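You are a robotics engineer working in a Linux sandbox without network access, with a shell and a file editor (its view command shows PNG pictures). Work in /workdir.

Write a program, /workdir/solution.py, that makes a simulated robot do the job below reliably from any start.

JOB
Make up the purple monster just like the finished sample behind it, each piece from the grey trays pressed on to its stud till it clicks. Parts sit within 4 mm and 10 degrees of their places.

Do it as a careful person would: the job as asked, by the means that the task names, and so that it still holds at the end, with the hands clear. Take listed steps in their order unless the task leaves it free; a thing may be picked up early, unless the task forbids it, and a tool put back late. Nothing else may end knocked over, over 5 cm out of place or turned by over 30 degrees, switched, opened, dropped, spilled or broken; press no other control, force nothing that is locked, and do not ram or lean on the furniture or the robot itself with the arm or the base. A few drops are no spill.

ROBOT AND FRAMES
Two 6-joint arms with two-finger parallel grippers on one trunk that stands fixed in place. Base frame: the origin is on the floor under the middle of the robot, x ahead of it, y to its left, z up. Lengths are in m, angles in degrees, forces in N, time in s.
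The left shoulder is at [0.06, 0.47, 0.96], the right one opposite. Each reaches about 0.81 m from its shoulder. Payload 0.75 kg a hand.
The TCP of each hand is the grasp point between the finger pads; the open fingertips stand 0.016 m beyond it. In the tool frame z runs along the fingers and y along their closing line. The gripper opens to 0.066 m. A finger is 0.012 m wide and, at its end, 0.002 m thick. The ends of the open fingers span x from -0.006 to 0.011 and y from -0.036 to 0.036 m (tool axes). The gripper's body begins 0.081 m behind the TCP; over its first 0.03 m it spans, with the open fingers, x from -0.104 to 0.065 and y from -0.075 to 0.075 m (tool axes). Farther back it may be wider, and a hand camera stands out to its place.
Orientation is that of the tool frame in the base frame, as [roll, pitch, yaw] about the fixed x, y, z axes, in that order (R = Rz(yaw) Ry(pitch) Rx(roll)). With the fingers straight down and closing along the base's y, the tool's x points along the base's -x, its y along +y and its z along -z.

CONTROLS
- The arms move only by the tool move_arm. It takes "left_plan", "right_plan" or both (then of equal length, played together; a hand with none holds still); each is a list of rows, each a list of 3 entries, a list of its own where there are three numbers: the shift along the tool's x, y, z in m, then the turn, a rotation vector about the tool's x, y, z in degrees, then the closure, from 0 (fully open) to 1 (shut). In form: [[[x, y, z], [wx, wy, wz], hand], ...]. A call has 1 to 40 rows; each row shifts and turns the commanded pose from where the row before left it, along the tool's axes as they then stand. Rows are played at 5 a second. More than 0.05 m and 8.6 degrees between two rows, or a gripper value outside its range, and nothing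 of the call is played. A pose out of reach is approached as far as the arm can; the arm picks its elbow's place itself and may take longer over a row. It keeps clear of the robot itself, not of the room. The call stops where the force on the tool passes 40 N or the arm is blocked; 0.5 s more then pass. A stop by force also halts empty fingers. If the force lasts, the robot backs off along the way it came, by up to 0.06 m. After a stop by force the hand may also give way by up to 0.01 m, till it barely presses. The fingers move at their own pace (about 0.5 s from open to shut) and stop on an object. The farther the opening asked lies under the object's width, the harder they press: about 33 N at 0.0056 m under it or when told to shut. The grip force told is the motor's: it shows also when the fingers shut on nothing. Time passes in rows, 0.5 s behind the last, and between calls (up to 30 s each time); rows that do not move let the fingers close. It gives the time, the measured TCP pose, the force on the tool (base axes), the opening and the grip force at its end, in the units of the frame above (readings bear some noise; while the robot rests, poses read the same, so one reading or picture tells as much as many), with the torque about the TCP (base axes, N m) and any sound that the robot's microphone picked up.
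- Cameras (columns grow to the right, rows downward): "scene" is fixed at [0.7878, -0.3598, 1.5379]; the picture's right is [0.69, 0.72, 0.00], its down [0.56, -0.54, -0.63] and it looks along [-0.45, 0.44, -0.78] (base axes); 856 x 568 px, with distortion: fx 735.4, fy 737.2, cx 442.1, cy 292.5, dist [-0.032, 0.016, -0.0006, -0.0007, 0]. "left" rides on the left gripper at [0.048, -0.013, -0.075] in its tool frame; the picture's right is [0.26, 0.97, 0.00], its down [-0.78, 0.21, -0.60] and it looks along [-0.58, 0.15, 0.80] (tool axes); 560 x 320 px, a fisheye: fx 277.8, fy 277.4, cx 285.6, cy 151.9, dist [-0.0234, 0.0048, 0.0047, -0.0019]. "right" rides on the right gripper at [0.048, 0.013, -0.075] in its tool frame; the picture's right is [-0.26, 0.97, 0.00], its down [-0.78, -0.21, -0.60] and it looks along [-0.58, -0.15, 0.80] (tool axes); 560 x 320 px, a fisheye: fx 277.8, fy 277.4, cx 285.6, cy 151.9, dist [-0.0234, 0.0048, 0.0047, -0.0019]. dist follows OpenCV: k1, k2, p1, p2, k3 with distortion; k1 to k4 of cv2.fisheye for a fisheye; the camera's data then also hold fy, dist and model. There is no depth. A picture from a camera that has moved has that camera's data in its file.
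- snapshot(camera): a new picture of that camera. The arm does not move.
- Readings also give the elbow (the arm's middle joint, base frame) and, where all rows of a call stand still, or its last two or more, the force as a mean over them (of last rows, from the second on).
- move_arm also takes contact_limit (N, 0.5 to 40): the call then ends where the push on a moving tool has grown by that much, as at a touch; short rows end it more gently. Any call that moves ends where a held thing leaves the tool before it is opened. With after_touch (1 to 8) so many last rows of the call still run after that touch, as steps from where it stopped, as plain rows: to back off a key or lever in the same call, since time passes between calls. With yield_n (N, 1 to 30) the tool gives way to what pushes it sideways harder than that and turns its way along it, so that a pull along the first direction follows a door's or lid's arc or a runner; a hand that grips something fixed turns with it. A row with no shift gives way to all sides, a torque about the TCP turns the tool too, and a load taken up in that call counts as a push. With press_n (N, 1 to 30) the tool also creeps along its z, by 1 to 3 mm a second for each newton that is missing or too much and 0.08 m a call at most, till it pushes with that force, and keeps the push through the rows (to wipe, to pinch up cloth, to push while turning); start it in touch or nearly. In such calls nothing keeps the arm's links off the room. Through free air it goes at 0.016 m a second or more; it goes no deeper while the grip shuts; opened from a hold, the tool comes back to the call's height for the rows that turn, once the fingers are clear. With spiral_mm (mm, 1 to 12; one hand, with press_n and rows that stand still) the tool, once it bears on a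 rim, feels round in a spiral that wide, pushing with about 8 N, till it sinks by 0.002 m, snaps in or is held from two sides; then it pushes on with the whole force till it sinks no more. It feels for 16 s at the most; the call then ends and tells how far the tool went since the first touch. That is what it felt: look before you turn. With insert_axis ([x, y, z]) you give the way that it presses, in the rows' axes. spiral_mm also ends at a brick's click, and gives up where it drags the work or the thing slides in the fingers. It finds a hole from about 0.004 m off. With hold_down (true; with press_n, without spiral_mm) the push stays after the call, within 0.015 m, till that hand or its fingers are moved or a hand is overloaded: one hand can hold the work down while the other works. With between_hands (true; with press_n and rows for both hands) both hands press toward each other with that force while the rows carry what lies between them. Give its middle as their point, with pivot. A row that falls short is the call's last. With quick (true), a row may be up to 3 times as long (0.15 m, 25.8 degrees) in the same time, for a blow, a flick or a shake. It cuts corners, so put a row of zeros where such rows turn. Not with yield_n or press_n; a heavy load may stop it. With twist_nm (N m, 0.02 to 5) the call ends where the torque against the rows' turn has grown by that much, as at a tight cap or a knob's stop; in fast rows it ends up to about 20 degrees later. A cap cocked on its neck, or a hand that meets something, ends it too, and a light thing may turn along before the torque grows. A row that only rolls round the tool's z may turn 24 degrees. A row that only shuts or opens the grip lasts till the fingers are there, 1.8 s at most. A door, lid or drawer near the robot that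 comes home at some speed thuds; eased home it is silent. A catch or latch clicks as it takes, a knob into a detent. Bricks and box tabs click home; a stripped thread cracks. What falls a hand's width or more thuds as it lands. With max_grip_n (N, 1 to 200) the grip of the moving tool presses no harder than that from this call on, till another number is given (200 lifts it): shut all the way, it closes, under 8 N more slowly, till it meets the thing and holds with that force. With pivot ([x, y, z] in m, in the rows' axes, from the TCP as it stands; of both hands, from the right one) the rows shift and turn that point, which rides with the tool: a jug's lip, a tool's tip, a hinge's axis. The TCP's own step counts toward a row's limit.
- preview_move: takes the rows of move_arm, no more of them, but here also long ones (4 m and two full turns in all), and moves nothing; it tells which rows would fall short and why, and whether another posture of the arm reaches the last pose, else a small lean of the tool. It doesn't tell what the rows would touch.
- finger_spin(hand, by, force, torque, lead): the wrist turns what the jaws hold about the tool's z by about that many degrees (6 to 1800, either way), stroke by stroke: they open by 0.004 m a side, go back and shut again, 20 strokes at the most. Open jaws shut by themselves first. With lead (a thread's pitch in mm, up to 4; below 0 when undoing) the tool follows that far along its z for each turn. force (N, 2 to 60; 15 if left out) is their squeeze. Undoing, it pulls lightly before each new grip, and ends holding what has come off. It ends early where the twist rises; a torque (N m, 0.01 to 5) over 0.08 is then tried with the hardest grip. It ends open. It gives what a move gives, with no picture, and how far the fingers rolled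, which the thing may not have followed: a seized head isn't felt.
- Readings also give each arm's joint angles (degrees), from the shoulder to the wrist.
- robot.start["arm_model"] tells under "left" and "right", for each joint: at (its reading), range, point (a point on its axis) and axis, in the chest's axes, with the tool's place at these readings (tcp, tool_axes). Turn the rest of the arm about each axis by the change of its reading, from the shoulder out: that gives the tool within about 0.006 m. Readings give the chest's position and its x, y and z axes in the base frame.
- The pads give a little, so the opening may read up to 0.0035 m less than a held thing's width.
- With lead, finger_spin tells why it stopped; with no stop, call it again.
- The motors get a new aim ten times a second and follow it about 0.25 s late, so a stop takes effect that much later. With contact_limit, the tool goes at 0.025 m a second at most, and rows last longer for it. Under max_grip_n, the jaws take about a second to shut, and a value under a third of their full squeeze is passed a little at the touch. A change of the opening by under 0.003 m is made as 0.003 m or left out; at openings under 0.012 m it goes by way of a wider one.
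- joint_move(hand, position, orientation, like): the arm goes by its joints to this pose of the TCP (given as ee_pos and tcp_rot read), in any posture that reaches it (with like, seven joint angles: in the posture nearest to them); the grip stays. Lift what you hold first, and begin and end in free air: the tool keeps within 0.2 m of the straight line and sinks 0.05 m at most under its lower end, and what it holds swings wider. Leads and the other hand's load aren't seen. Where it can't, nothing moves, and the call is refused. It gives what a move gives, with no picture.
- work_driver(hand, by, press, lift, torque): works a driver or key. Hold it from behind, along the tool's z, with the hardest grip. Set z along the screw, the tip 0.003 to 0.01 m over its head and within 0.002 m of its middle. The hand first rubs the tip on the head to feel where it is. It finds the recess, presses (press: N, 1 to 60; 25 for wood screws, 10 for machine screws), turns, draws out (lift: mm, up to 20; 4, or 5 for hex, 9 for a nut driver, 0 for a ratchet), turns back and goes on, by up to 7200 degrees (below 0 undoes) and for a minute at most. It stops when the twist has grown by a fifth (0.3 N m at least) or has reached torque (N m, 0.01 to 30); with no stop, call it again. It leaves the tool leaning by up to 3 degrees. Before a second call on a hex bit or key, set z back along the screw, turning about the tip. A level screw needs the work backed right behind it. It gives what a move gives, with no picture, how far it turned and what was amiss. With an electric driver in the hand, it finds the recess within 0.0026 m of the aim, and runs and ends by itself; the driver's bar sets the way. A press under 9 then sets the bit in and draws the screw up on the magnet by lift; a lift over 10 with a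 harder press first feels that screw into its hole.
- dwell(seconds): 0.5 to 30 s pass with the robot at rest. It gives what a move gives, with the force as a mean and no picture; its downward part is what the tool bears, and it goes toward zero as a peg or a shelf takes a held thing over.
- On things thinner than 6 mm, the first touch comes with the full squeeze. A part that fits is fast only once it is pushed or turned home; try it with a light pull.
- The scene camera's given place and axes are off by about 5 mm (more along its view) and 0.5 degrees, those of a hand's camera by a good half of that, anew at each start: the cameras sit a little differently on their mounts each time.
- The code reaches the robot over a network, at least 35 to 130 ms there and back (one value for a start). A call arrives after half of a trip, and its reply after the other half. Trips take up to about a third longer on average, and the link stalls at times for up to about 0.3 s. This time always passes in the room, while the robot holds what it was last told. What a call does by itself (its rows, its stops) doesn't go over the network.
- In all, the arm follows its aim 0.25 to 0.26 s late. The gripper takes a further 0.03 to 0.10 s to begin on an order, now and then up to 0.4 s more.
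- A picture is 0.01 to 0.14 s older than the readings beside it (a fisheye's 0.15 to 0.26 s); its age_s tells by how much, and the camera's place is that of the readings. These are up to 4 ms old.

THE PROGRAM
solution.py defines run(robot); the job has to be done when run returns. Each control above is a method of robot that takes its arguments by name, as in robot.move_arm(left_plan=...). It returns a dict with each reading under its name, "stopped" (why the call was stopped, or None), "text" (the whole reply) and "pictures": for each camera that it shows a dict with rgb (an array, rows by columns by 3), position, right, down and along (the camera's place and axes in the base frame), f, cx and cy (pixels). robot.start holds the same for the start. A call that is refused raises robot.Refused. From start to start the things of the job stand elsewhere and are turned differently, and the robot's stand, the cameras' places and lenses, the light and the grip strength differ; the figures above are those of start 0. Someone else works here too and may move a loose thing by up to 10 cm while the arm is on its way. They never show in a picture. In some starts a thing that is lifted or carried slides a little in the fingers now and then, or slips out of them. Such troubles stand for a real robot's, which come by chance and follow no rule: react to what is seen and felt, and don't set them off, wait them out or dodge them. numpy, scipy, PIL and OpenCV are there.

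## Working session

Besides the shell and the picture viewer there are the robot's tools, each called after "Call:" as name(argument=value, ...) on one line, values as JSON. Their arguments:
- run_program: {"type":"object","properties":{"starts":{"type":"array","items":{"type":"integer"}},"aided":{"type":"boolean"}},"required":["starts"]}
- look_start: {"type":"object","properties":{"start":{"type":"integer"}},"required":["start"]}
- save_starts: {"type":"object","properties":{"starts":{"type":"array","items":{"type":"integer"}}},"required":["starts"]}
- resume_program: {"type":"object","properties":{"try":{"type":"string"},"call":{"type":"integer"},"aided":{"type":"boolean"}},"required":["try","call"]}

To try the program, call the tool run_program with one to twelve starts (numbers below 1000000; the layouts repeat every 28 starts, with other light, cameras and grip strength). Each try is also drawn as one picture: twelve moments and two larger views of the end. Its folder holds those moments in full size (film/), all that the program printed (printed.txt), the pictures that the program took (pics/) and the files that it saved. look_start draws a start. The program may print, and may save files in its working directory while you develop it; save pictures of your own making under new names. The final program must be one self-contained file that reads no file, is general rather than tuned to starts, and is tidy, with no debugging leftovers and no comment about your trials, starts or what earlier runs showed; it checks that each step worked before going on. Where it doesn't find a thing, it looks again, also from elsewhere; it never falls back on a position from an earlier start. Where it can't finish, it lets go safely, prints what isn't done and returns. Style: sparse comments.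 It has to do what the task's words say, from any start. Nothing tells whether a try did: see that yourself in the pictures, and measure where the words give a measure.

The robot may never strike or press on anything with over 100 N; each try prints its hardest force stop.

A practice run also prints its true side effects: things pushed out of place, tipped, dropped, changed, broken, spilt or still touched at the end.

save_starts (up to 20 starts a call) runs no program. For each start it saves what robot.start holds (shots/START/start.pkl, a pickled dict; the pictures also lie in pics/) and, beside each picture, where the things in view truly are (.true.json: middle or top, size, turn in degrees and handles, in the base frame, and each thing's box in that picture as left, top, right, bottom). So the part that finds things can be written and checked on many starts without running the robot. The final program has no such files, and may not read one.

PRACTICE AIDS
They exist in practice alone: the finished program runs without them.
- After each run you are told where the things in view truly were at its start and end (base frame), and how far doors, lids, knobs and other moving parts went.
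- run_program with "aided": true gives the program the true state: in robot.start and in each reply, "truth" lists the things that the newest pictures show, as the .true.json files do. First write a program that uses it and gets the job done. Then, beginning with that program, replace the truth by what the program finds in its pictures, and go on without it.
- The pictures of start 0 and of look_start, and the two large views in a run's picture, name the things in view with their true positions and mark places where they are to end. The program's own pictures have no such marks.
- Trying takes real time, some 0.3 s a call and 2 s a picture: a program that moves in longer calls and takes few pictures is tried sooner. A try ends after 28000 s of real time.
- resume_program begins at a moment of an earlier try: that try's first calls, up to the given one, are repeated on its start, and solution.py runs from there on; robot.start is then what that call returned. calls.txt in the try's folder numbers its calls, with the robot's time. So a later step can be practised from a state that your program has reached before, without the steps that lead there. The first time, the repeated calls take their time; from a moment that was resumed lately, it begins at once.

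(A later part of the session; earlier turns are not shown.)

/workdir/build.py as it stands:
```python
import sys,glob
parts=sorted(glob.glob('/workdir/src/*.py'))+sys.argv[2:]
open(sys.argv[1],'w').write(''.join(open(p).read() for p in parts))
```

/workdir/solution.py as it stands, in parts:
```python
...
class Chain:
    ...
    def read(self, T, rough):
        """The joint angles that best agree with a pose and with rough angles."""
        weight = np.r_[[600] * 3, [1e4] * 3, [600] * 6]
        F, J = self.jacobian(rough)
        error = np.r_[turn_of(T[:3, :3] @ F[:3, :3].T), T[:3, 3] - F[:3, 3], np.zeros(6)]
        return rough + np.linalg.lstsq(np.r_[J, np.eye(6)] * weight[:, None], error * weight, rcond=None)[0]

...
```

```bash
cd /workdir && cp -r src old/src13 && python build.py solution.py && python -c "import ast;ast.parse(open('solution.py').read())" && awk 'length>120' solution.py | wc -l && cat src/a_geometry.py src/b_vision.py src/c_belief.py
```

```text
0
"""Builds the purple monster from the pieces in the grey trays."""
from contextlib import suppress
from functools import cached_property, partial
from itertools import combinations, product
from operator import itemgetter

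import cv2
import numpy as np
from scipy.ndimage import maximum_filter1d
from scipy.spatial import ConvexHull
from scipy.spatial.distance import cdist
from scipy.spatial.transform import Rotation

MM = 1e-3
DEG = np.pi / 180
EX, EY, EZ = np.eye(3)
DOWN = np.diag([-1.0, 1.0, -1.0])
TABLE_Z = 0.75
TRAY_Z = 0.754
first_item = itemgetter(0)


# ---------------------------------------------------------------- geometry

def norm(v):
    return np.linalg.norm(v, axis=-1)


def unit(v):
    return v / (norm(v)[..., None] + 1e-12)


def turn(vector):
    return cv2.Rodrigues(np.asarray(vector, float))[0]


def turn_of(R):
    return Rotation.from_matrix(R[:3, :3]).as_rotvec()


def pose(R=np.eye(3), p=(0, 0, 0)):
    T = np.eye(4)
    T[:3, :3], T[:3, 3] = R, p
    return T


def inverse(T):
    return pose(T[:3, :3].T, -T[:3, :3].T @ T[:3, 3])


def apply(T, X):
    return np.asarray(X) @ T[:3, :3].T + T[:3, 3]


def shifted(T, offset):
    return pose(T[:3, :3], T[:3, 3] + offset)


def adjoint(T):
    A = np.zeros((6, 6))
    A[:3, :3] = A[3:, 3:] = T[:3, :3]
    A[3:, :3] = np.cross(T[:3, 3], T[:3, :3].T).T
    return A


def axes_along(z):
    """A rotation whose z axis is z and whose y axis is level."""
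    y = unit(np.cross(EZ, z)) if abs(z[2]) < 0.999 else EY
    x = unit(np.cross(y, z))
    return np.c_[x, np.cross(z, x), z]


def lean(direction, tilt):
    """The hand with its fingers tilted from straight down toward a direction, which its camera looks along too."""
    return turn(EZ * direction) @ turn(-EY * tilt) @ DOWN


def heading(v):
    return np.arctan2(v[1], v[0])


def level(angle):
    return np.array([np.cos(angle), np.sin(angle), 0])


def wrap(angle):
    return (angle + np.pi) % (2 * np.pi) - np.pi


def swing(axis, a, b):
    """The angle about an axis that takes a toward b."""
    return np.arctan2(np.linalg.det([axis, a, b]), a @ b - (axis @ a) * (axis @ b))


def aligned(R, own, wanted):
    """The rotation nearest to R that turns its own direction into the wanted one."""
    normal = unit(np.cross(R @ own, wanted) + 1e-9 * R[:, 1])
    return turn(normal * swing(normal, R @ own, wanted)) @ R


def between(A, B, share):
    R = turn(turn_of(B[:3, :3] @ A[:3, :3].T) * share) @ A[:3, :3]
    return pose(R, A[:3, 3] + (B[:3, 3] - A[:3, 3]) * share)


def apart(A, B):
    return norm(A[:3, 3] - B[:3, 3]), norm(turn_of(A[:3, :3].T @ B[:3, :3]))


def stepped(A, B, length, angle):
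    """Poses from A to B in steps of no more than this length and angle; A is left out."""
    count = int(np.max(np.divide(apart(A, B), (length, angle)))) + 1
    return [between(A, B, (k + 1) / count) for k in range(count)]


def spheres(points, radius):
    return np.c_[np.reshape(points, (-1, 3)), np.broadcast_to(radius, len(points))]


def moved(T, balls):
    return np.hstack([apply(T, balls[:, :3]), balls[:, 3:]])


def gap_between(balls, others):
    return (cdist(balls[:, :3], others[:, :3]) - balls[:, 3:] - others[:, 3]).min(initial=1.0)


def revolve(profile, n):
    """Points of a body turned about z; the profile lists (z, radius) in mm."""
    z, r = np.array(profile, float).T * MM
    a = np.arange(n) * 2 * np.pi / n
    return np.c_[np.outer(r, np.cos(a)).ravel(), np.outer(r, np.sin(a)).ravel(), np.repeat(z, n)]


def corners(xs, ys, zs):
    return np.array([(x, y, z) for x in xs for y in ys for z in zs]) * MM


class Solid:
    """A convex part, in the frame of its owner; one with a facing is a small mark, seen only from that side."""

    def __init__(self, points, colours=(), rough=None, noise=0.5, facing=None, fuzz=0.0):
        self.points, self.colours, self.noise, self.facing, self.fuzz = points, tuple(colours), noise, facing, fuzz
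        self.planes = np.unique(ConvexHull(points if rough is None else rough).equations.round(6), axis=0)
        self.centre = (points.min(0) + points.max(0)) / 2
        self.radius = norm(points - self.centre).max()

    def hides(self, eye, X, margin, beyond=False):
        """Which of the sight lines from eye to the points X pass through this part."""
        hidden = np.zeros(len(X), bool)
        near = norm(np.cross(unit(X - eye), self.centre - eye)) < self.radius + margin
        if near.any():
            slope = (X[near] - eye) @ self.planes[:, :3].T + 1e-12
            t = (margin - self.planes[:, :3] @ eye - self.planes[:, 3]) / slope
            enter = np.where(slope < 0, t, 0).max(1)
            hidden[near] = enter < np.minimum(np.where(slope > 0, t, 9).min(1), 9 if beyond else 1)
        return hidden

    def faces(self, toward):
        return self.facing is None or toward @ self.facing > (-0.1 if self.colours == ('black',) else 0.2)

    def outside(self, X):
        return (self.planes[:, :3] @ X.reshape(-1, 3).T + self.planes[:, 3:]).max(0).reshape(X.shape[:-1])

    @cached_property
    def balls(self):
        """Small spheres strewn over a part with few corners."""
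        X = np.concatenate([np.linspace(a, b, 8) for a, b in combinations(self.points, 2)])
        return spheres(X[np.unique((X / 0.012).round(), axis=0, return_index=True)[1]], 4 * MM)


# ---------------------------------------------------------------- shapes

# Outlines of the pieces in mm, from the socket to the far end.
PROFILES = {
    'leg': [(.3, 7.9), (.4, 10.6), (2.3, 12.6), (5, 13.3), (48, 13.2), (51.7, 13.5), (55, 12.2), (57.8, 9.8),
            (59.5, 6.6), (60.3, 3.3), (60.7, .3)],
    'arm': [(.3, 5.9), (.5, 8), (1.9, 9.6), (4, 10.3), (47, 10.6), (49.7, 10), (52.1, 8.8), (54.1, 7.1),
            (55.3, 4.8), (56, 2.4), (56.5, .3)],
    'horn': [(0, 6), (1.1, 8.2), (4, 9.9), (8, 10.5), (16, 10.3), (24.2, 8.7), (32.1, 5.5), (38.8, 1.9), (40.9, .4)],
    'ear': [(.2, 5.9), (1, 8.2), (3, 11), (7.8, 12.4), (13, 12.6), (16.5, 11.8), (19.7, 10.4), (22.4, 8.4),
            (24.3, 5.7), (25.4, 2.9), (26, .3)],
    'big eye': [(.3, 5.7), (2.5, 8.5), (5.2, 10.8), (8.5, 12.7), (12.3, 13), (15.8, 11.6), (18.7, 9.4),
                (21.3, 6.9), (23, 3.6), (23.5, .3)],
    'small eye': [(.3, 5.3), (4.7, 7.7), (6.9, 9.3), (9.7, 10.1), (12.5, 9.9), (15.1, 8.9), (17.2, 7.1),
                  (19, 5.1), (20.1, 2.7), (20.5, .3)],
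    'nose': [(.4, 5.1), (3.4, 7.6), (5.5, 8.5), (7.9, 8.8), (10.3, 8.5), (12.5, 7.7), (14.5, 6.4), (15.8, 4.4),
             (16.7, 2.3), (17, .3)],
    'button': [(0, 8.5), (1.5, 9.5), (10.5, 9.8), (12, 8.5)],
}

CUFFS = {'leg': 42, 'arm': 37}
PUPILS = {'big eye': (22, 3.6), 'small eye': (19.6, 3.4)}
RING = (-0.3, 6.7)
# The stitched cross of a button stands like an x on the body.
CROSS = 45 * DEG
RESTING_TILTS = {'leg': [90], 'arm': [90], 'horn': [90, 0], 'ear': [90, 0], 'nose': [90, 0], 'button': [90, 0, 180],
                 'big eye': [90, 0, 45, 125], 'small eye': [90, 0, 45, 125]}

# The sample: each piece's kind and colours, and its stud on the body (mm; y toward the head, z up).
DESIGN = {
    'yellow-handed arm': ('arm', ('purple', 'yellow'), (-58.7, -16.9, 20.7), -EX),
    'red-handed arm': ('arm', ('purple', 'red'), (58.7, -16.9, 20.7), EX),
    'red-footed leg': ('leg', ('teal', 'red'), (-25, -71.8, 20.7), -EY),
    'yellow-footed leg': ('leg', ('teal', 'yellow'), (25, -71.8, 20.7), -EY),
    'first horn': ('horn', ('yellow',), (-25.1, 71.8, 20.7), EY),
    'second horn': ('horn', ('yellow',), (25.1, 71.8, 20.7), EY),
    'first ear': ('ear', ('green',), (-58.7, 35.5, 20.7), -EX),
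    'second ear': ('ear', ('green',), (58.7, 35.5, 20.7), EX),
    'blue button': ('button', ('blue',), (-19.05, -42.6, 45), EZ),
    'orange button': ('button', ('orange',), (19.05, -42.6, 45), EZ),
    'nose': ('nose', ('pink',), (0, 5.6, 45), EZ),
    'big eye': ('big eye', ('white',), (0, 40.8, 45), EZ),
    'first small eye': ('small eye', ('white',), (-34.1, 29.6, 44.6), EZ),
    'second small eye': ('small eye', ('white',), (34.1, 29.6, 44.6), EZ),
}


def stud_pose(name):
    return pose(axes_along(DESIGN[name][3]), np.array(DESIGN[name][2]) * MM)


def cushion(around, rings):
    def power(x, e):
        return np.sign(x) * np.abs(x) ** e

    def warp(a, e):
        return np.arctan2(power(np.sin(a), e), power(np.cos(a), e))

    u, w = np.meshgrid(warp(np.arange(around) * 2 * np.pi / around, 2.2), warp(np.linspace(-1.55, 1.55, rings), 1.4))
    ring = power(np.cos(w.ravel()), 0.48)
    return np.c_[57.26 * ring * power(np.cos(u.ravel()), 0.17), 71.53 * ring * power(np.sin(u.ravel()), 0.17),
                 20.69 + 22.16 * power(np.sin(w.ravel()), 0.48)] * MM


def turned(profile, colours, T=np.eye(4), **options):
    return Solid(apply(T, revolve(profile, 32)), colours, apply(T, revolve(profile, 10)), **options)


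def stud_solids(name):
    T = stud_pose(name)
    return [turned(profile, ['not purple'], T, noise=0.4, facing=T[:3, 2])
            for profile in ([(-1.2, 6.7), (0, 6.4)], [(0, 2.77), (5.9, 2.77), (7.2, 1.57)])]


def piece_solid(kind, colours, T=np.eye(4)):
    return turned(PROFILES[kind], colours, T, noise=0.8 if kind in PUPILS else 0.5)


def limb_halves(kind, colours, T=np.eye(4)):
    profile = PROFILES[kind]
    cuff = [(CUFFS[kind], np.interp(CUFFS[kind], *np.array(profile).T))]
    return [turned([p for p in profile if p < cuff[0]] + cuff, colours[:1], T),
            turned(cuff + [p for p in profile if p > cuff[0]], colours[1:], T)]


def piece_marks(kind):
    marks = [turned([(RING[0], RING[1]), (RING[0] + 0.6, RING[1])], ['white'], noise=0.6, facing=-EZ)]
    if kind in PUPILS:
        z, r = PUPILS[kind]
        dome = [(z + r * np.sin(a), r * np.cos(a)) for a in np.linspace(-0.6, 1.5, 7)]
        marks.append(turned(dome, ['black'], facing=EZ))
    return marks


def finger_solids(side):
    """One finger with its carriage, measured from the middle of its pad's face."""
    blade = np.r_[corners((-2, 7.85), (.1, 2.4), [16.9]), corners((-23.7, 20.7), (6, 27.8), [-45])]
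    carriage = corners((-28, 22), (4, 50), (-42, -85))
    return [Solid(blade * [1, side, 1], ['dark'], noise=0.4), Solid(carriage * [1, side, 1])]


def tray_solid():
    bend = [np.sign(level(a)) * [118, 78, 0] + 12 * level(a) for a in (np.arange(24) + 0.5) * 15 * DEG]
    return Solid(np.r_[np.array(bend) + 10 * EZ, np.array(bend) * [0.985, 0.98, 1]] * MM, ['grey'], noise=2.0)


CUSHION = Solid(cushion(64, 21), ['purple'], cushion(24, 9), noise=1.0, fuzz=0.55 * MM)
COLLAR = revolve([RING, (RING[0] + 1.5, RING[1])], 24)
FINGERTIP = corners((-2, 7.85), [0], [16.9])
FINGERS = {side: finger_solids(side) for side in (-1, 1)}
HOUSING = [Solid(corners((-30, 30), (-75, 75), (-78, -135))),
           Solid(np.r_[corners((-104, 65), (-40, 40), [-72]), corners((-150, 65), (-40, 40), (-110, -170))]),
           Solid(corners((-45, 45), (-45, 45), (-130, -260)))]


# ---------------------------------------------------------------- pictures

# hue, hue tolerance, least saturation
HUES = {'purple': (269, 24, .36), 'teal': (177, 18, .45), 'yellow': (45, 11, .52), 'red': (1, 12, .48),
        'green': (83, 20, .45), 'pink': (335, 14, .40), 'blue': (221, 12, .48), 'orange': (20, 10, .55)}
FINGER_TINT = np.array([1.045, 1, 0.973])
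SEEN = 0.42
NEARBY = np.mgrid[-2:3, -2:3].T
CHROMA = np.array([[1, -1, 0], [.577, .577, -1.155], [.2, .2, .2]], np.float32)


def sample(image, U):
    U = U.astype(np.float32)
    return cv2.remap(image, U[..., 0], U[..., 1], cv2.INTER_LINEAR, borderMode=cv2.BORDER_REPLICATE)


def told_pose(picture):
    axes = np.c_[picture['right'], picture['down'], picture['along']]
    return pose(Rotation.from_matrix(axes).as_matrix(), picture['position'])


def colour_cast(picture):
    """A hand camera's colour cast, told by the dark fingers in the lower part of its picture."""
    rgb = cv2.blur(picture['rgb'], (3, 3))[-120:].reshape(-1, 3) / 255
    dark = rgb[(rgb.max(1) < 0.5) & (rgb.min(1) > np.maximum(0.06, 0.6 * rgb.max(1)))]
    return np.median(dark / dark[:, 1:2], 0) / FINGER_TINT if len(dark) > 500 else np.ones(3)


class View:
    """One picture with its lens; points are in the camera's frame. Faint colours are told more loosely."""

    def __init__(self, picture, cast, faint):
        self.fisheye = picture.get('model') == 'fisheye'
        self.focus = np.array([picture['f'], picture.get('fy', picture['f'])])
        self.middle = np.array([picture['cx'], picture['cy']])
        self.dist = np.array(picture.get('dist', np.zeros(5)), float)
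        raw, gain = picture['rgb'] / 255, np.clip(1 / cast, 0.75, 1.16)
        self.rgb = cv2.GaussianBlur(np.float32(raw * (gain + (1 - gain) * raw ** 6)), (0, 0), 0.6)
        self.hsv = cv2.split(cv2.cvtColor(self.rgb, cv2.COLOR_RGB2HSV))
        self.size = np.array(self.rgb.shape[1::-1])
        self.faint, self.masks = faint, {}

    def swell(self, angle):
        return 1 + sum(k * angle ** (2 * i + 2) for i, k in enumerate(self.dist[:4]))

    def project(self, Y):
        if self.fisheye:
            r = norm(Y[..., :2]) + 1e-12
            angle = np.minimum(np.arctan2(r, Y[..., 2]), 1.35)
            return self.middle + self.focus * Y[..., :2] * (angle * self.swell(angle) / r)[..., None]
        x = Y[..., :2] / np.maximum(Y[..., 2:], 1e-3)
        r2 = np.minimum((x * x).sum(-1), 1)[..., None]
        skew = self.dist[[3, 2]]
        x = x * (1 + self.dist[0] * r2 + self.dist[1] * r2 ** 2 + 2 * (x @ skew)[..., None]) + r2 * skew
        return self.middle + self.focus * x

    def rays(self, U):
        x = (np.atleast_2d(U) - self.middle) / self.focus
        if self.fisheye:
            angle = r = norm(x) + 1e-12
            for _ in range(5):
                angle = r / self.swell(angle)
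            return np.c_[x * (np.sin(angle) / r)[:, None], np.cos(angle)]
        return unit(np.c_[cv2.undistortPoints(x[:, None], np.eye(3), self.dist)[:, 0], np.ones(len(x))])

    def within(self, U, border=5):
        return ((U > border) & (U < self.size - 1 - border)).all(-1)

    def mask(self, *colours):
        """Where the colours are; for white, pale and black a measure in which a step of 1 is a clear edge."""
        if colours not in self.masks:
            hue, saturation, value = self.hsv
            if len(colours) > 1:
                m = np.max([self.mask(c) for c in colours], 0)
            elif colours[0] == 'not purple':
                m = 1 - self.mask('purple')
            elif colours[0] == 'dark':
                m = (value < 0.5) & (saturation < 0.35)
            elif colours[0] == 'white':
                m = np.log(np.maximum(value * (1 - 1.7 * saturation), 0) + 0.12) / 0.45
            elif colours[0] == 'pale':
                red, _, blue = cv2.split(self.rgb + 0.03)
                m = np.where((saturation < 0.3) & (value > 0.2), np.clip(np.log(blue / red), -0.5, 0.1), -0.5) / 0.2
            elif colours[0] == 'black':
                m = -np.log(value + 0.05) / 0.6
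            elif colours[0] == 'grey':
                red, _, blue = cv2.split(self.rgb)
                m = (red < 0.7 * np.percentile(red, 88)) & (red < 1.12 * blue) & (saturation < 0.5)
            else:
                middle, tolerance, least = HUES[colours[0]] + np.array([0, 6, -0.1]) * (colours[0] in self.faint)
                # The hue drifts where the picture is overexposed.
                tolerance = np.interp(value, (0.9, 0.97), (tolerance, tolerance + 11))
                m = (np.abs((hue - middle + 180) % 360 - 180) < tolerance) & (saturation > least) & (value > 0.14)
            self.masks[colours] = m.astype(np.float32)
        return self.masks[colours]

    def fields(self, colours):
        """The masks that may show an edge of these colours: white in the shade is only paler than the table."""
        return [self.mask(*colours)] + ([self.mask('pale')] if colours == ('white',) else [])

    def outline(self, solid, T):
        """Points of the solid on its outline, their pixels and the outward normals there."""
        Y = apply(T, solid.points)
        flat = Y @ axes_along(unit(apply(T, solid.centre)))
        if flat[:, 2].min() < 0.005:
            return np.zeros((0, 3)), np.zeros((0, 2)), np.zeros((0, 2))
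        ring = cv2.convexHull((1000 * flat[:, :2] / flat[:, 2:]).astype(np.float32), returnPoints=False)[:, 0]
        ring = np.r_[ring, ring[0]]
        run = np.r_[0, np.cumsum(norm(np.diff(unit(Y[ring]), axis=0)))]
        count = int(np.clip(run[-1] * self.focus[0] / 2, 12, 240))
        at = np.arange(count) * run[-1] / count
        X = np.stack([np.interp(at, run, solid.points[ring, k]) for k in range(3)], 1)
        U = self.project(apply(T, X))
        N = unit(np.roll(U, -1, 0) - np.roll(U, 1, 0))[:, ::-1] * [1, -1]
        return X, U, N * np.sign(((U - U.mean(0)) * N).sum())

    def strips(self, image, U, N, steps):
        P = U[:, None] + N[:, None] * steps[:, None]
        along = (N[:, ::-1] * [-1, 1])[:, None]
        return (sample(image, P - along) + sample(image, P) + sample(image, P + along)) / 3

    def edges(self, colours, U, N, reach):
        """Where the colours end along each normal, to a fraction of a pixel, and which of these are clear."""
        steps = np.arange(-reach - 4, reach + 4.1, 0.5)
        total = np.cumsum([self.strips(field, U, N, steps) for field in self.fields(colours)], -1)
        total, j = np.pad(total, ((0, 0), (0, 0), (1, 0))), np.arange(8, len(steps) - 8)
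        score = (2 * total[..., j] - total[..., j - 8] - total[..., j + 8]).max(0) / 8
        best = np.argmax(score / np.maximum(score.max(1), 1)[:, None] - 0.15 * (steps[j] / reach) ** 2, 1)
        E = U + N * (steps[j][best] - 0.25)[:, None]
        for _ in range(2):
            c = self.strips(self.rgb, E, N, np.arange(-4, 4.1, 0.5))
            if colours[0] not in ('white', 'black', 'grey', 'dark'):
                c = c @ CHROMA.T
            outer = c[:, -4:].mean(1)
            step = c[:, :4].mean(1) - outer
            share = np.einsum('ijk,ik->ij', c[:, 4:-4] - outer[:, None], step) / (norm(step)[:, None] ** 2 + 1e-9)
            E = E + N * (np.clip(share, -0.1, 1.1).sum(1) / 2 - 2.25)[:, None]
        return E, (score[np.arange(len(U)), best] > 0.55) & (norm(step) > 0.06) & self.within(E)

    def planes(self, E, N):
        """Normals of the planes through the lens that touch the outline at E."""
        M = unit(np.cross(self.rays(E), self.rays(E + N[:, ::-1] * [-1, 1])))
        return M * np.sign((M * self.rays(E + N)).sum(1))[:, None]

    def match(self, colours, U, N, shifts, depth):
        """How well an outline parts its colours from the rest, at each shift."""
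        P = U[None] + shifts[:, None]
        steps = [sample(field, P - N * depth) - sample(field, P + N * depth) for field in self.fields(colours)]
        return (np.clip(np.max(steps, 0), -1, 1) * self.within(P, 0)).mean(1)


# ---------------------------------------------------------------- belief

class Belief:
    """One Kalman filter over the arms' errors, the cameras' mounts and the poses of all things."""

    def __init__(self):
        self.P = np.zeros((0, 0))
        self.members = []

    def add(self, member, spread):
        index = len(self.P) + np.arange(len(spread))
        self.P = np.pad(self.P, (0, len(spread)))
        self.P[index, index] = np.square(spread)
        self.members.append(member)
        return index

    def fade(self, index, share, covariance):
        self.P[index] *= np.reshape(share, (-1, 1))
        self.P[:, index] *= share
        self.P[np.ix_(index, index)] += covariance

    def save(self):
        return self.P.copy(), [dict(vars(member)) for member in self.members]

    def restore(self, saved):
        self.P = saved[0].copy()
        for member, state in zip(self.members, saved[1]):
            vars(member).update(state)

    def fit(self, measure, rounds):
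        """measure(round) gives the information matrix and gradient of a measurement at the present estimate."""
        total = np.zeros(len(self.P))
        for k in range(rounds):
            H, g = measure(k)
            after = np.linalg.solve(np.eye(len(H)) + self.P @ H, self.P)
            step = after @ (H @ total - g) - total
            total += step
            for member in self.members:
                member.step(step[member.index])
        self.P = (after + after.T) / 2


class Numbers:
    def __init__(self, belief, values, spread):
        self.values = np.array(values, float)
        self.index = belief.add(self, spread)

    def step(self, change):
        self.values = self.values + change


def spread(degrees, mm):
    return np.r_[np.ones(3) * degrees * DEG, np.ones(3) * mm * MM]


class Frame:
    """An uncertain pose on a parent frame; its errors are a turn and a shift in its own axes."""

    def __init__(self, belief, T, errors, parent=None):
        self.belief, self.T, self.parent = belief, T, parent
        self.index = belief.add(self, errors)

    def step(self, change):
        self.T = self.T @ pose(turn(change[:3]), change[3:])

    def linear(self):
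        """The pose in the room and its twist for each error in the belief."""
        T, J = self.parent.linear() if self.parent else (np.eye(4), np.zeros((6, len(self.belief.P))))
        T = T @ self.T
        J[:, self.index] += adjoint(T)
        return T, J

    @property
    def world(self):
        return self.parent.world @ self.T if self.parent else self.T

    def loosen(self, errors, keep=1.0):
        """Adds errors that are given in the parent's axes; keep is the share of the old ones that stays."""
        A = adjoint(pose(self.T[:3, :3].T)) * errors
        self.belief.fade(self.index, keep, A @ A.T)

    def put(self, T, errors, parent=None):
        self.T, self.parent = T, parent
        self.loosen(errors, 0.0)

    def hang_on(self, parent):
        T, J = self.linear()
        self.T, self.parent = T, parent
        if parent:
            above, moves = parent.linear()
            self.T, J = inverse(above) @ T, J - moves
        F = np.eye(len(self.belief.P))
        F[self.index] = adjoint(inverse(T)) @ J
        self.belief.P = F @ self.belief.P @ F.T

    def tie(self, points, normals, offsets, error, other=None):
        """Tells the belief that these points of the frame lie on these planes of the other frame, or of the room."""
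        def measure(_):
            T, J = self.linear()
            if other:
                above, moves = other.linear()
                T, J = inverse(above) @ T, adjoint(inverse(above)) @ (J - moves)
            X = apply(T, points)
            A = np.c_[np.cross(X, normals), normals] @ J / error
            return A.T @ A, A.T @ ((X * normals).sum(1) - offsets) / error

        normals = np.array(normals, float)
        self.belief.fit(measure, 2)
```

Call:
run_program(starts=[137,122,1069,1078,1114,1084,1048])

```text
start 137: the program ran to its end; ended at 1500 s after 738 calls; force stops 0; side effects: none; picture: runs/051_start137/film.png
truly, at the start (base frame, m): monster body middle [0.448, 0.295, 0.771], turned 105.0 degrees; monster big eye middle [0.48, -0.16, 0.766], turned -97.0 degrees; monster nose middle [0.487, -0.105, 0.762], turned -97.0 degrees; monster small eye middle [0.422, 0.019, 0.765], turned -97.0 degrees; monster belly button middle [0.415, -0.036, 0.76], turned -97.0 degrees; monster horn middle [0.534, 0.585, 0.765], turned 90.0 degrees; monster ear middle [0.501, 0.009, 0.766], turned -97.0 degrees; monster yellow-handed arm middle [0.462, 0.445, 0.764], turned -86.0 degrees; monster red-footed leg middle [0.452, 0.609, 0.767], turned -86.0 degrees; monster small eye middle [0.408, -0.09, 0.765], turned -97.0 degrees; monster belly button middle [0.402, -0.145, 0.76], turned -97.0 degrees; monster horn middle [0.541, 0.49, 0.765], turned 90.0 degrees; monster ear middle [0.494, -0.05, 0.766], turned -97.0 degrees; monster red-handed arm middle [0.454, 0.554, 0.764], turned -86.0 degrees; monster yellow-footed leg middle [0.46, 0.5, 0.767], turned -86.0 degrees; face tray middle [0.451, -0.07, 0.755], turned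 -97.0 degrees
truly, at the end (base frame, m): monster body middle [0.417, 0.191, 0.771], turned 162.0 degrees; monster big eye middle [0.405, 0.152, 0.808], turned -104.0 degrees; monster nose middle [0.416, 0.185, 0.804], turned -38.0 degrees; monster small eye middle [0.376, 0.173, 0.807], turned -104.0 degrees; monster belly button middle [0.448, 0.225, 0.801], turned -106.0 degrees; monster horn middle [0.413, 0.095, 0.771], turned -18.0 degrees; monster ear middle [0.475, 0.134, 0.771], turned -108.0 degrees; monster yellow-handed arm middle [0.506, 0.179, 0.771], turned -108.0 degrees; monster red-footed leg middle [0.473, 0.281, 0.771], turned -18.0 degrees; monster small eye middle [0.441, 0.152, 0.807], turned 175.0 degrees; monster belly button middle [0.412, 0.237, 0.801], turned -16.0 degrees; monster horn middle [0.365, 0.111, 0.771], turned 162.0 degrees; monster ear middle [0.338, 0.179, 0.771], turned 72.0 degrees; monster red-handed arm middle [0.339, 0.233, 0.771], turned 72.0 degrees; monster yellow-footed leg middle [0.425, 0.296, 0.771], turned -18.0 degrees; limb tray middle [0.486, 0.526, 0.755], turned -86.0 degrees
Trouble: the red-handed arm is not where it was.
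All pieces are on.

start 122: the program ran to its end; ended at 1421 s after 712 calls; force stops 0; side effects: none; picture: runs/051_start122/film.png
truly, at the start (base frame, m): monster body middle [0.458, 0.243, 0.771], turned 91.0 degrees; monster big eye middle [0.421, -0.151, 0.766], turned -84.0 degrees; monster nose middle [0.416, -0.096, 0.762], turned -84.0 degrees; monster small eye middle [0.325, 0.01, 0.765], turned -84.0 degrees; monster belly button middle [0.331, -0.044, 0.76], turned -84.0 degrees; monster horn middle [0.397, 0.611, 0.765], turned 92.0 degrees; monster ear middle [0.405, 0.018, 0.766], turned -84.0 degrees; monster yellow-handed arm middle [0.329, 0.469, 0.764], turned -84.0 degrees; monster red-footed leg middle [0.314, 0.634, 0.767], turned -84.0 degrees; monster small eye middle [0.336, -0.099, 0.765], turned -84.0 degrees; monster belly button middle [0.341, -0.154, 0.76], turned -84.0 degrees; monster horn middle [0.406, 0.517, 0.765], turned 92.0 degrees; monster ear middle [0.411, -0.042, 0.766], turned -84.0 degrees; monster red-handed arm middle [0.318, 0.579, 0.764], turned -84.0 degrees; monster yellow-footed leg middle [0.326, 0.524, 0.767], turned -84.0 degrees; face tray middle [0.373, -0.07, 0.755], turned -84.0 degrees
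truly, at the end (base frame, m): monster body middle [0.332, 0.177, 0.771], turned 161.0 degrees; monster big eye middle [0.318, 0.139, 0.808], turned -79.0 degrees; monster nose middle [0.33, 0.172, 0.804], turned -65.0 degrees; monster small eye middle [0.29, 0.16, 0.807], turned -79.0 degrees; monster belly button middle [0.364, 0.211, 0.801], turned -19.0 degrees; monster horn middle [0.325, 0.082, 0.771], turned 161.0 degrees; monster ear middle [0.252, 0.167, 0.771], turned 71.0 degrees; monster yellow-handed arm middle [0.42, 0.164, 0.771], turned -109.0 degrees; monster red-footed leg middle [0.389, 0.266, 0.771], turned -19.0 degrees; monster small eye middle [0.354, 0.138, 0.807], turned -39.0 degrees; monster belly button middle [0.328, 0.223, 0.801], turned -19.0 degrees; monster horn middle [0.278, 0.098, 0.771], turned 161.0 degrees; monster ear middle [0.388, 0.12, 0.771], turned -109.0 degrees; monster red-handed arm middle [0.254, 0.221, 0.771], turned 71.0 degrees; monster yellow-footed leg middle [0.342, 0.282, 0.771], turned -19.0 degrees; limb tray middle [0.35, 0.552, 0.755], turned -84.0 degrees
Trouble: the body is not where it was.
Trouble: the big eye sits badly in the hand.
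All pieces are on.

start 1069: the program ran to its end; ended at 1472 s after 735 calls; force stops 0; side effects: none; picture: runs/051_start1069/film.png
truly, at the start (base frame, m): monster body middle [0.533, 0.153, 0.771], turned -152.0 degrees; monster big eye middle [0.533, -0.256, 0.766], turned -86.0 degrees; monster nose middle [0.529, -0.201, 0.762], turned -86.0 degrees; monster small eye middle [0.44, -0.092, 0.765], turned -86.0 degrees; monster belly button middle [0.445, -0.147, 0.76], turned -86.0 degrees; monster horn middle [0.541, 0.57, 0.765], turned 91.0 degrees; monster ear middle [0.52, -0.086, 0.766], turned -86.0 degrees; monster yellow-handed arm middle [0.472, 0.429, 0.764], turned -85.0 degrees; monster red-footed leg middle [0.459, 0.593, 0.767], turned -85.0 degrees; monster small eye middle [0.449, -0.202, 0.765], turned -86.0 degrees; monster belly button middle [0.453, -0.257, 0.76], turned -86.0 degrees; monster horn middle [0.55, 0.476, 0.765], turned 91.0 degrees; monster ear middle [0.525, -0.146, 0.766], turned -86.0 degrees; monster red-handed arm middle [0.462, 0.538, 0.764], turned -85.0 degrees; monster yellow-footed leg middle [0.469, 0.484, 0.767], turned -85.0 degrees; face tray middle [0.487, -0.174, 0.755], turned -86.0 degrees
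truly, at the end (base frame, m): monster body middle [0.453, 0.101, 0.771], turned 164.0 degrees; monster big eye middle [0.442, 0.061, 0.808], turned -34.0 degrees; monster nose middle [0.451, 0.095, 0.804], turned -114.0 degrees; monster small eye middle [0.478, 0.062, 0.807], turned -31.0 degrees; monster belly button middle [0.483, 0.136, 0.801], turned -23.0 degrees; monster horn middle [0.404, 0.019, 0.771], turned 164.0 degrees; monster ear middle [0.374, 0.086, 0.771], turned 74.0 degrees; monster yellow-handed arm middle [0.542, 0.092, 0.771], turned -106.0 degrees; monster red-footed leg middle [0.505, 0.192, 0.771], turned -16.0 degrees; monster small eye middle [0.412, 0.081, 0.807], turned 172.0 degrees; monster belly button middle [0.446, 0.146, 0.801], turned -108.0 degrees; monster horn middle [0.452, 0.005, 0.771], turned -16.0 degrees; monster ear middle [0.513, 0.046, 0.771], turned -106.0 degrees; monster red-handed arm middle [0.373, 0.14, 0.771], turned 74.0 degrees; monster yellow-footed leg middle [0.457, 0.206, 0.771], turned -16.0 degrees; limb tray middle [0.494, 0.511, 0.755], turned -85.0 degrees
All pieces are on.

start 1078: the program ran to its end; ended at 1498 s after 721 calls; force stops 0; side effects: none; picture: runs/051_start1078/film.png
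truly, at the start (base frame, m): monster body middle [0.585, 0.194, 0.771], turned -5.0 degrees; monster big eye middle [0.473, -0.251, 0.766], turned -88.0 degrees; monster nose middle [0.471, -0.196, 0.762], turned -88.0 degrees; monster small eye middle [0.387, -0.084, 0.765], turned -88.0 degrees; monster belly button middle [0.389, -0.139, 0.76], turned -88.0 degrees; monster horn middle [0.512, 0.57, 0.765], turned 96.0 degrees; monster ear middle [0.467, -0.081, 0.766], turned -88.0 degrees; monster yellow-handed arm middle [0.454, 0.424, 0.764], turned -80.0 degrees; monster red-footed leg middle [0.428, 0.587, 0.767], turned -80.0 degrees; monster small eye middle [0.391, -0.194, 0.765], turned -88.0 degrees; monster belly button middle [0.393, -0.249, 0.76], turned -88.0 degrees; monster horn middle [0.528, 0.476, 0.765], turned 96.0 degrees; monster ear middle [0.469, -0.141, 0.766], turned -88.0 degrees; monster red-handed arm middle [0.436, 0.532, 0.764], turned -80.0 degrees; monster yellow-footed leg middle [0.447, 0.478, 0.767], turned -80.0 degrees; face tray middle [0.43, -0.167, 0.755], turned -88.0 degrees
truly, at the end (base frame, m): monster body middle [0.416, 0.116, 0.771], turned 146.0 degrees; monster big eye middle [0.393, 0.082, 0.808], turned -62.0 degrees; monster nose middle [0.412, 0.111, 0.804], turned -89.0 degrees; monster small eye middle [0.371, 0.11, 0.807], turned -65.0 degrees; monster belly button middle [0.455, 0.141, 0.801], turned -123.0 degrees; monster horn middle [0.344, 0.053, 0.771], turned -34.0 degrees; monster ear middle [0.336, 0.126, 0.771], turned 56.0 degrees; monster yellow-handed arm middle [0.498, 0.081, 0.771], turned -124.0 degrees; monster red-footed leg middle [0.493, 0.188, 0.771], turned -34.0 degrees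; monster small eye middle [0.427, 0.072, 0.807], turned -12.0 degrees; monster belly button middle [0.423, 0.162, 0.801], turned -34.0 degrees; monster horn middle [0.386, 0.025, 0.771], turned -34.0 degrees; monster ear middle [0.456, 0.046, 0.771], turned -124.0 degrees; monster red-handed arm middle [0.351, 0.178, 0.771], turned 56.0 degrees; monster yellow-footed leg middle [0.451, 0.215, 0.771], turned -34.0 degrees; limb tray middle [0.47, 0.507, 0.755], turned -80.0 degrees
truly, parts that move: knitting mill crank turns from 0 (shut) to 360 (open) degrees: 0 at the start, 0 to 0 on the way, 0 at the end
All pieces are on.

start 1114: the program ran to its end; ended at 1399 s after 700 calls; force stops 0; side effects: none; picture: runs/051_start1114/film.png
truly, at the start (base frame, m): monster body middle [0.349, 0.189, 0.771], turned 152.0 degrees; monster big eye middle [0.383, -0.288, 0.766], turned -100.0 degrees; monster nose middle [0.393, -0.233, 0.762], turned -100.0 degrees; monster small eye middle [0.334, -0.106, 0.765], turned -100.0 degrees; monster belly button middle [0.325, -0.16, 0.76], turned -100.0 degrees; monster horn middle [0.388, 0.518, 0.765], turned 94.0 degrees; monster ear middle [0.413, -0.12, 0.766], turned -100.0 degrees; monster yellow-handed arm middle [0.325, 0.374, 0.764], turned -82.0 degrees; monster red-footed leg middle [0.306, 0.538, 0.767], turned -82.0 degrees; monster small eye middle [0.315, -0.214, 0.765], turned -100.0 degrees; monster belly button middle [0.305, -0.269, 0.76], turned -100.0 degrees; monster horn middle [0.401, 0.424, 0.765], turned 94.0 degrees; monster ear middle [0.403, -0.179, 0.766], turned -100.0 degrees; monster red-handed arm middle [0.311, 0.483, 0.764], turned -82.0 degrees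; monster yellow-footed leg middle [0.32, 0.429, 0.767], turned -82.0 degrees; face tray middle [0.359, -0.197, 0.755], turned -100.0 degrees
truly, at the end (base frame, m): monster body middle [0.366, 0.153, 0.771], turned 162.0 degrees; monster big eye middle [0.353, 0.114, 0.808], turned -107.0 degrees; monster nose middle [0.364, 0.147, 0.804], turned -49.0 degrees; monster small eye middle [0.324, 0.135, 0.807], turned -105.0 degrees; monster belly button middle [0.397, 0.187, 0.801], turned -108.0 degrees; monster horn middle [0.313, 0.073, 0.771], turned 162.0 degrees; monster ear middle [0.423, 0.096, 0.771], turned -108.0 degrees; monster yellow-handed arm middle [0.454, 0.141, 0.771], turned -108.0 degrees; monster red-footed leg middle [0.421, 0.242, 0.771], turned -18.0 degrees; monster small eye middle [0.389, 0.114, 0.807], turned -48.0 degrees; monster belly button middle [0.361, 0.199, 0.801], turned -16.0 degrees; monster horn middle [0.361, 0.057, 0.771], turned 162.0 degrees; monster ear middle [0.286, 0.141, 0.771], turned 72.0 degrees; monster red-handed arm middle [0.287, 0.195, 0.771], turned 72.0 degrees; monster yellow-footed leg middle [0.374, 0.258, 0.771], turned -18.0 degrees; limb tray middle [0.344, 0.457, 0.755], turned -82.0 degrees
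truly, parts that move: row counter button slides from 0 (shut) to 4 (open) mm: -0 at the start, -0 to -0 on the way, -0 at the end; counter reset button slides from 0 (shut) to 4 (open) mm: -0 at the start, -0 to -0 on the way, -0 at the end
Trouble: the yellow-footed leg is not where it was.
All pieces are on.

start 1084: the program ran to its end; ended at 1370 s after 687 calls; force stops 0; side effects: none; picture: runs/051_start1084/film.png
truly, at the start (base frame, m): monster body middle [0.41, 0.211, 0.771], turned 38.0 degrees; monster big eye middle [0.395, -0.204, 0.766], turned -97.0 degrees; monster nose middle [0.401, -0.15, 0.762], turned -97.0 degrees; monster small eye middle [0.335, -0.026, 0.765], turned -97.0 degrees; monster belly button middle [0.328, -0.081, 0.76], turned -97.0 degrees; monster horn middle [0.44, 0.576, 0.765], turned 85.0 degrees; monster ear middle [0.414, -0.035, 0.766], turned -97.0 degrees; monster yellow-handed arm middle [0.355, 0.443, 0.764], turned -91.0 degrees; monster red-footed leg middle [0.361, 0.608, 0.767], turned -91.0 degrees; monster small eye middle [0.322, -0.135, 0.765], turned -97.0 degrees; monster belly button middle [0.316, -0.19, 0.76], turned -97.0 degrees; monster horn middle [0.438, 0.481, 0.765], turned 85.0 degrees; monster ear middle [0.407, -0.095, 0.766], turned -97.0 degrees; monster red-handed arm middle [0.358, 0.553, 0.764], turned -91.0 degrees; monster yellow-footed leg middle [0.358, 0.498, 0.767], turned -91.0 degrees; face tray middle [0.365, -0.115, 0.755], turned -97.0 degrees
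truly, at the end (base frame, m): monster body middle [0.346, 0.163, 0.771], turned 162.0 degrees; monster big eye middle [0.333, 0.124, 0.808], turned -111.0 degrees; monster nose middle [0.344, 0.157, 0.804], turned -77.0 degrees; monster small eye middle [0.304, 0.145, 0.807], turned -92.0 degrees; monster belly button middle [0.377, 0.197, 0.801], turned -109.0 degrees; monster horn middle [0.293, 0.083, 0.771], turned 162.0 degrees; monster ear middle [0.266, 0.152, 0.771], turned 72.0 degrees; monster yellow-handed arm middle [0.434, 0.15, 0.771], turned -108.0 degrees; monster red-footed leg middle [0.402, 0.252, 0.771], turned -18.0 degrees; monster small eye middle [0.368, 0.124, 0.807], turned -75.0 degrees; monster belly button middle [0.341, 0.209, 0.801], turned -107.0 degrees; monster horn middle [0.34, 0.067, 0.771], turned -18.0 degrees; monster ear middle [0.403, 0.106, 0.771], turned -108.0 degrees; monster red-handed arm middle [0.267, 0.206, 0.771], turned 72.0 degrees; monster yellow-footed leg middle [0.354, 0.268, 0.771], turned -18.0 degrees; limb tray middle [0.386, 0.522, 0.755], turned -91.0 degrees
Trouble: the second ear was lost from sight.
All pieces are on.

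start 1048: the program ran to its end; ended at 1410 s after 716 calls; force stops 0; side effects: none; picture: runs/051_start1048/film.png
truly, at the start (base frame, m): monster body middle [0.494, 0.3, 0.771], turned -83.0 degrees; monster big eye middle [0.522, -0.126, 0.766], turned -95.0 degrees; monster nose middle [0.527, -0.071, 0.762], turned -95.0 degrees; monster small eye middle [0.458, 0.05, 0.765], turned -95.0 degrees; monster belly button middle [0.453, -0.004, 0.76], turned -95.0 degrees; monster horn middle [0.569, 0.61, 0.765], turned 81.0 degrees; monster ear middle [0.537, 0.043, 0.766], turned -95.0 degrees; monster yellow-handed arm middle [0.476, 0.484, 0.764], turned -95.0 degrees; monster red-footed leg middle [0.493, 0.648, 0.767], turned -95.0 degrees; monster small eye middle [0.448, -0.059, 0.765], turned -95.0 degrees; monster belly button middle [0.443, -0.114, 0.76], turned -95.0 degrees; monster horn middle [0.561, 0.516, 0.765], turned 81.0 degrees; monster ear middle [0.532, -0.017, 0.766], turned -95.0 degrees; monster red-handed arm middle [0.486, 0.594, 0.764], turned -95.0 degrees; monster yellow-footed leg middle [0.483, 0.539, 0.767], turned -95.0 degrees; face tray middle [0.49, -0.038, 0.755], turned -95.0 degrees
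truly, at the end (base frame, m): monster body middle [0.433, 0.195, 0.771], turned 137.0 degrees; monster big eye middle [0.405, 0.165, 0.808], turned -120.0 degrees; monster nose middle [0.429, 0.191, 0.804], turned -89.0 degrees; monster small eye middle [0.388, 0.196, 0.807], turned -86.0 degrees; monster belly button middle [0.476, 0.212, 0.801], turned -42.0 degrees; monster horn middle [0.352, 0.145, 0.771], turned 137.0 degrees; monster ear middle [0.356, 0.218, 0.771], turned 47.0 degrees; monster yellow-handed arm middle [0.508, 0.146, 0.771], turned -133.0 degrees; monster red-footed leg middle [0.522, 0.252, 0.771], turned -43.0 degrees; monster small eye middle [0.437, 0.15, 0.807], turned -82.0 degrees; monster belly button middle [0.448, 0.238, 0.801], turned -132.0 degrees; monster horn middle [0.388, 0.111, 0.771], turned -43.0 degrees; monster ear middle [0.461, 0.119, 0.771], turned -133.0 degrees; monster red-handed arm middle [0.381, 0.267, 0.771], turned 47.0 degrees; monster yellow-footed leg middle [0.485, 0.286, 0.771], turned -43.0 degrees; limb tray middle [0.513, 0.561, 0.755], turned -95.0 degrees
Trouble: the nose is not where it was.
All pieces are on.
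```

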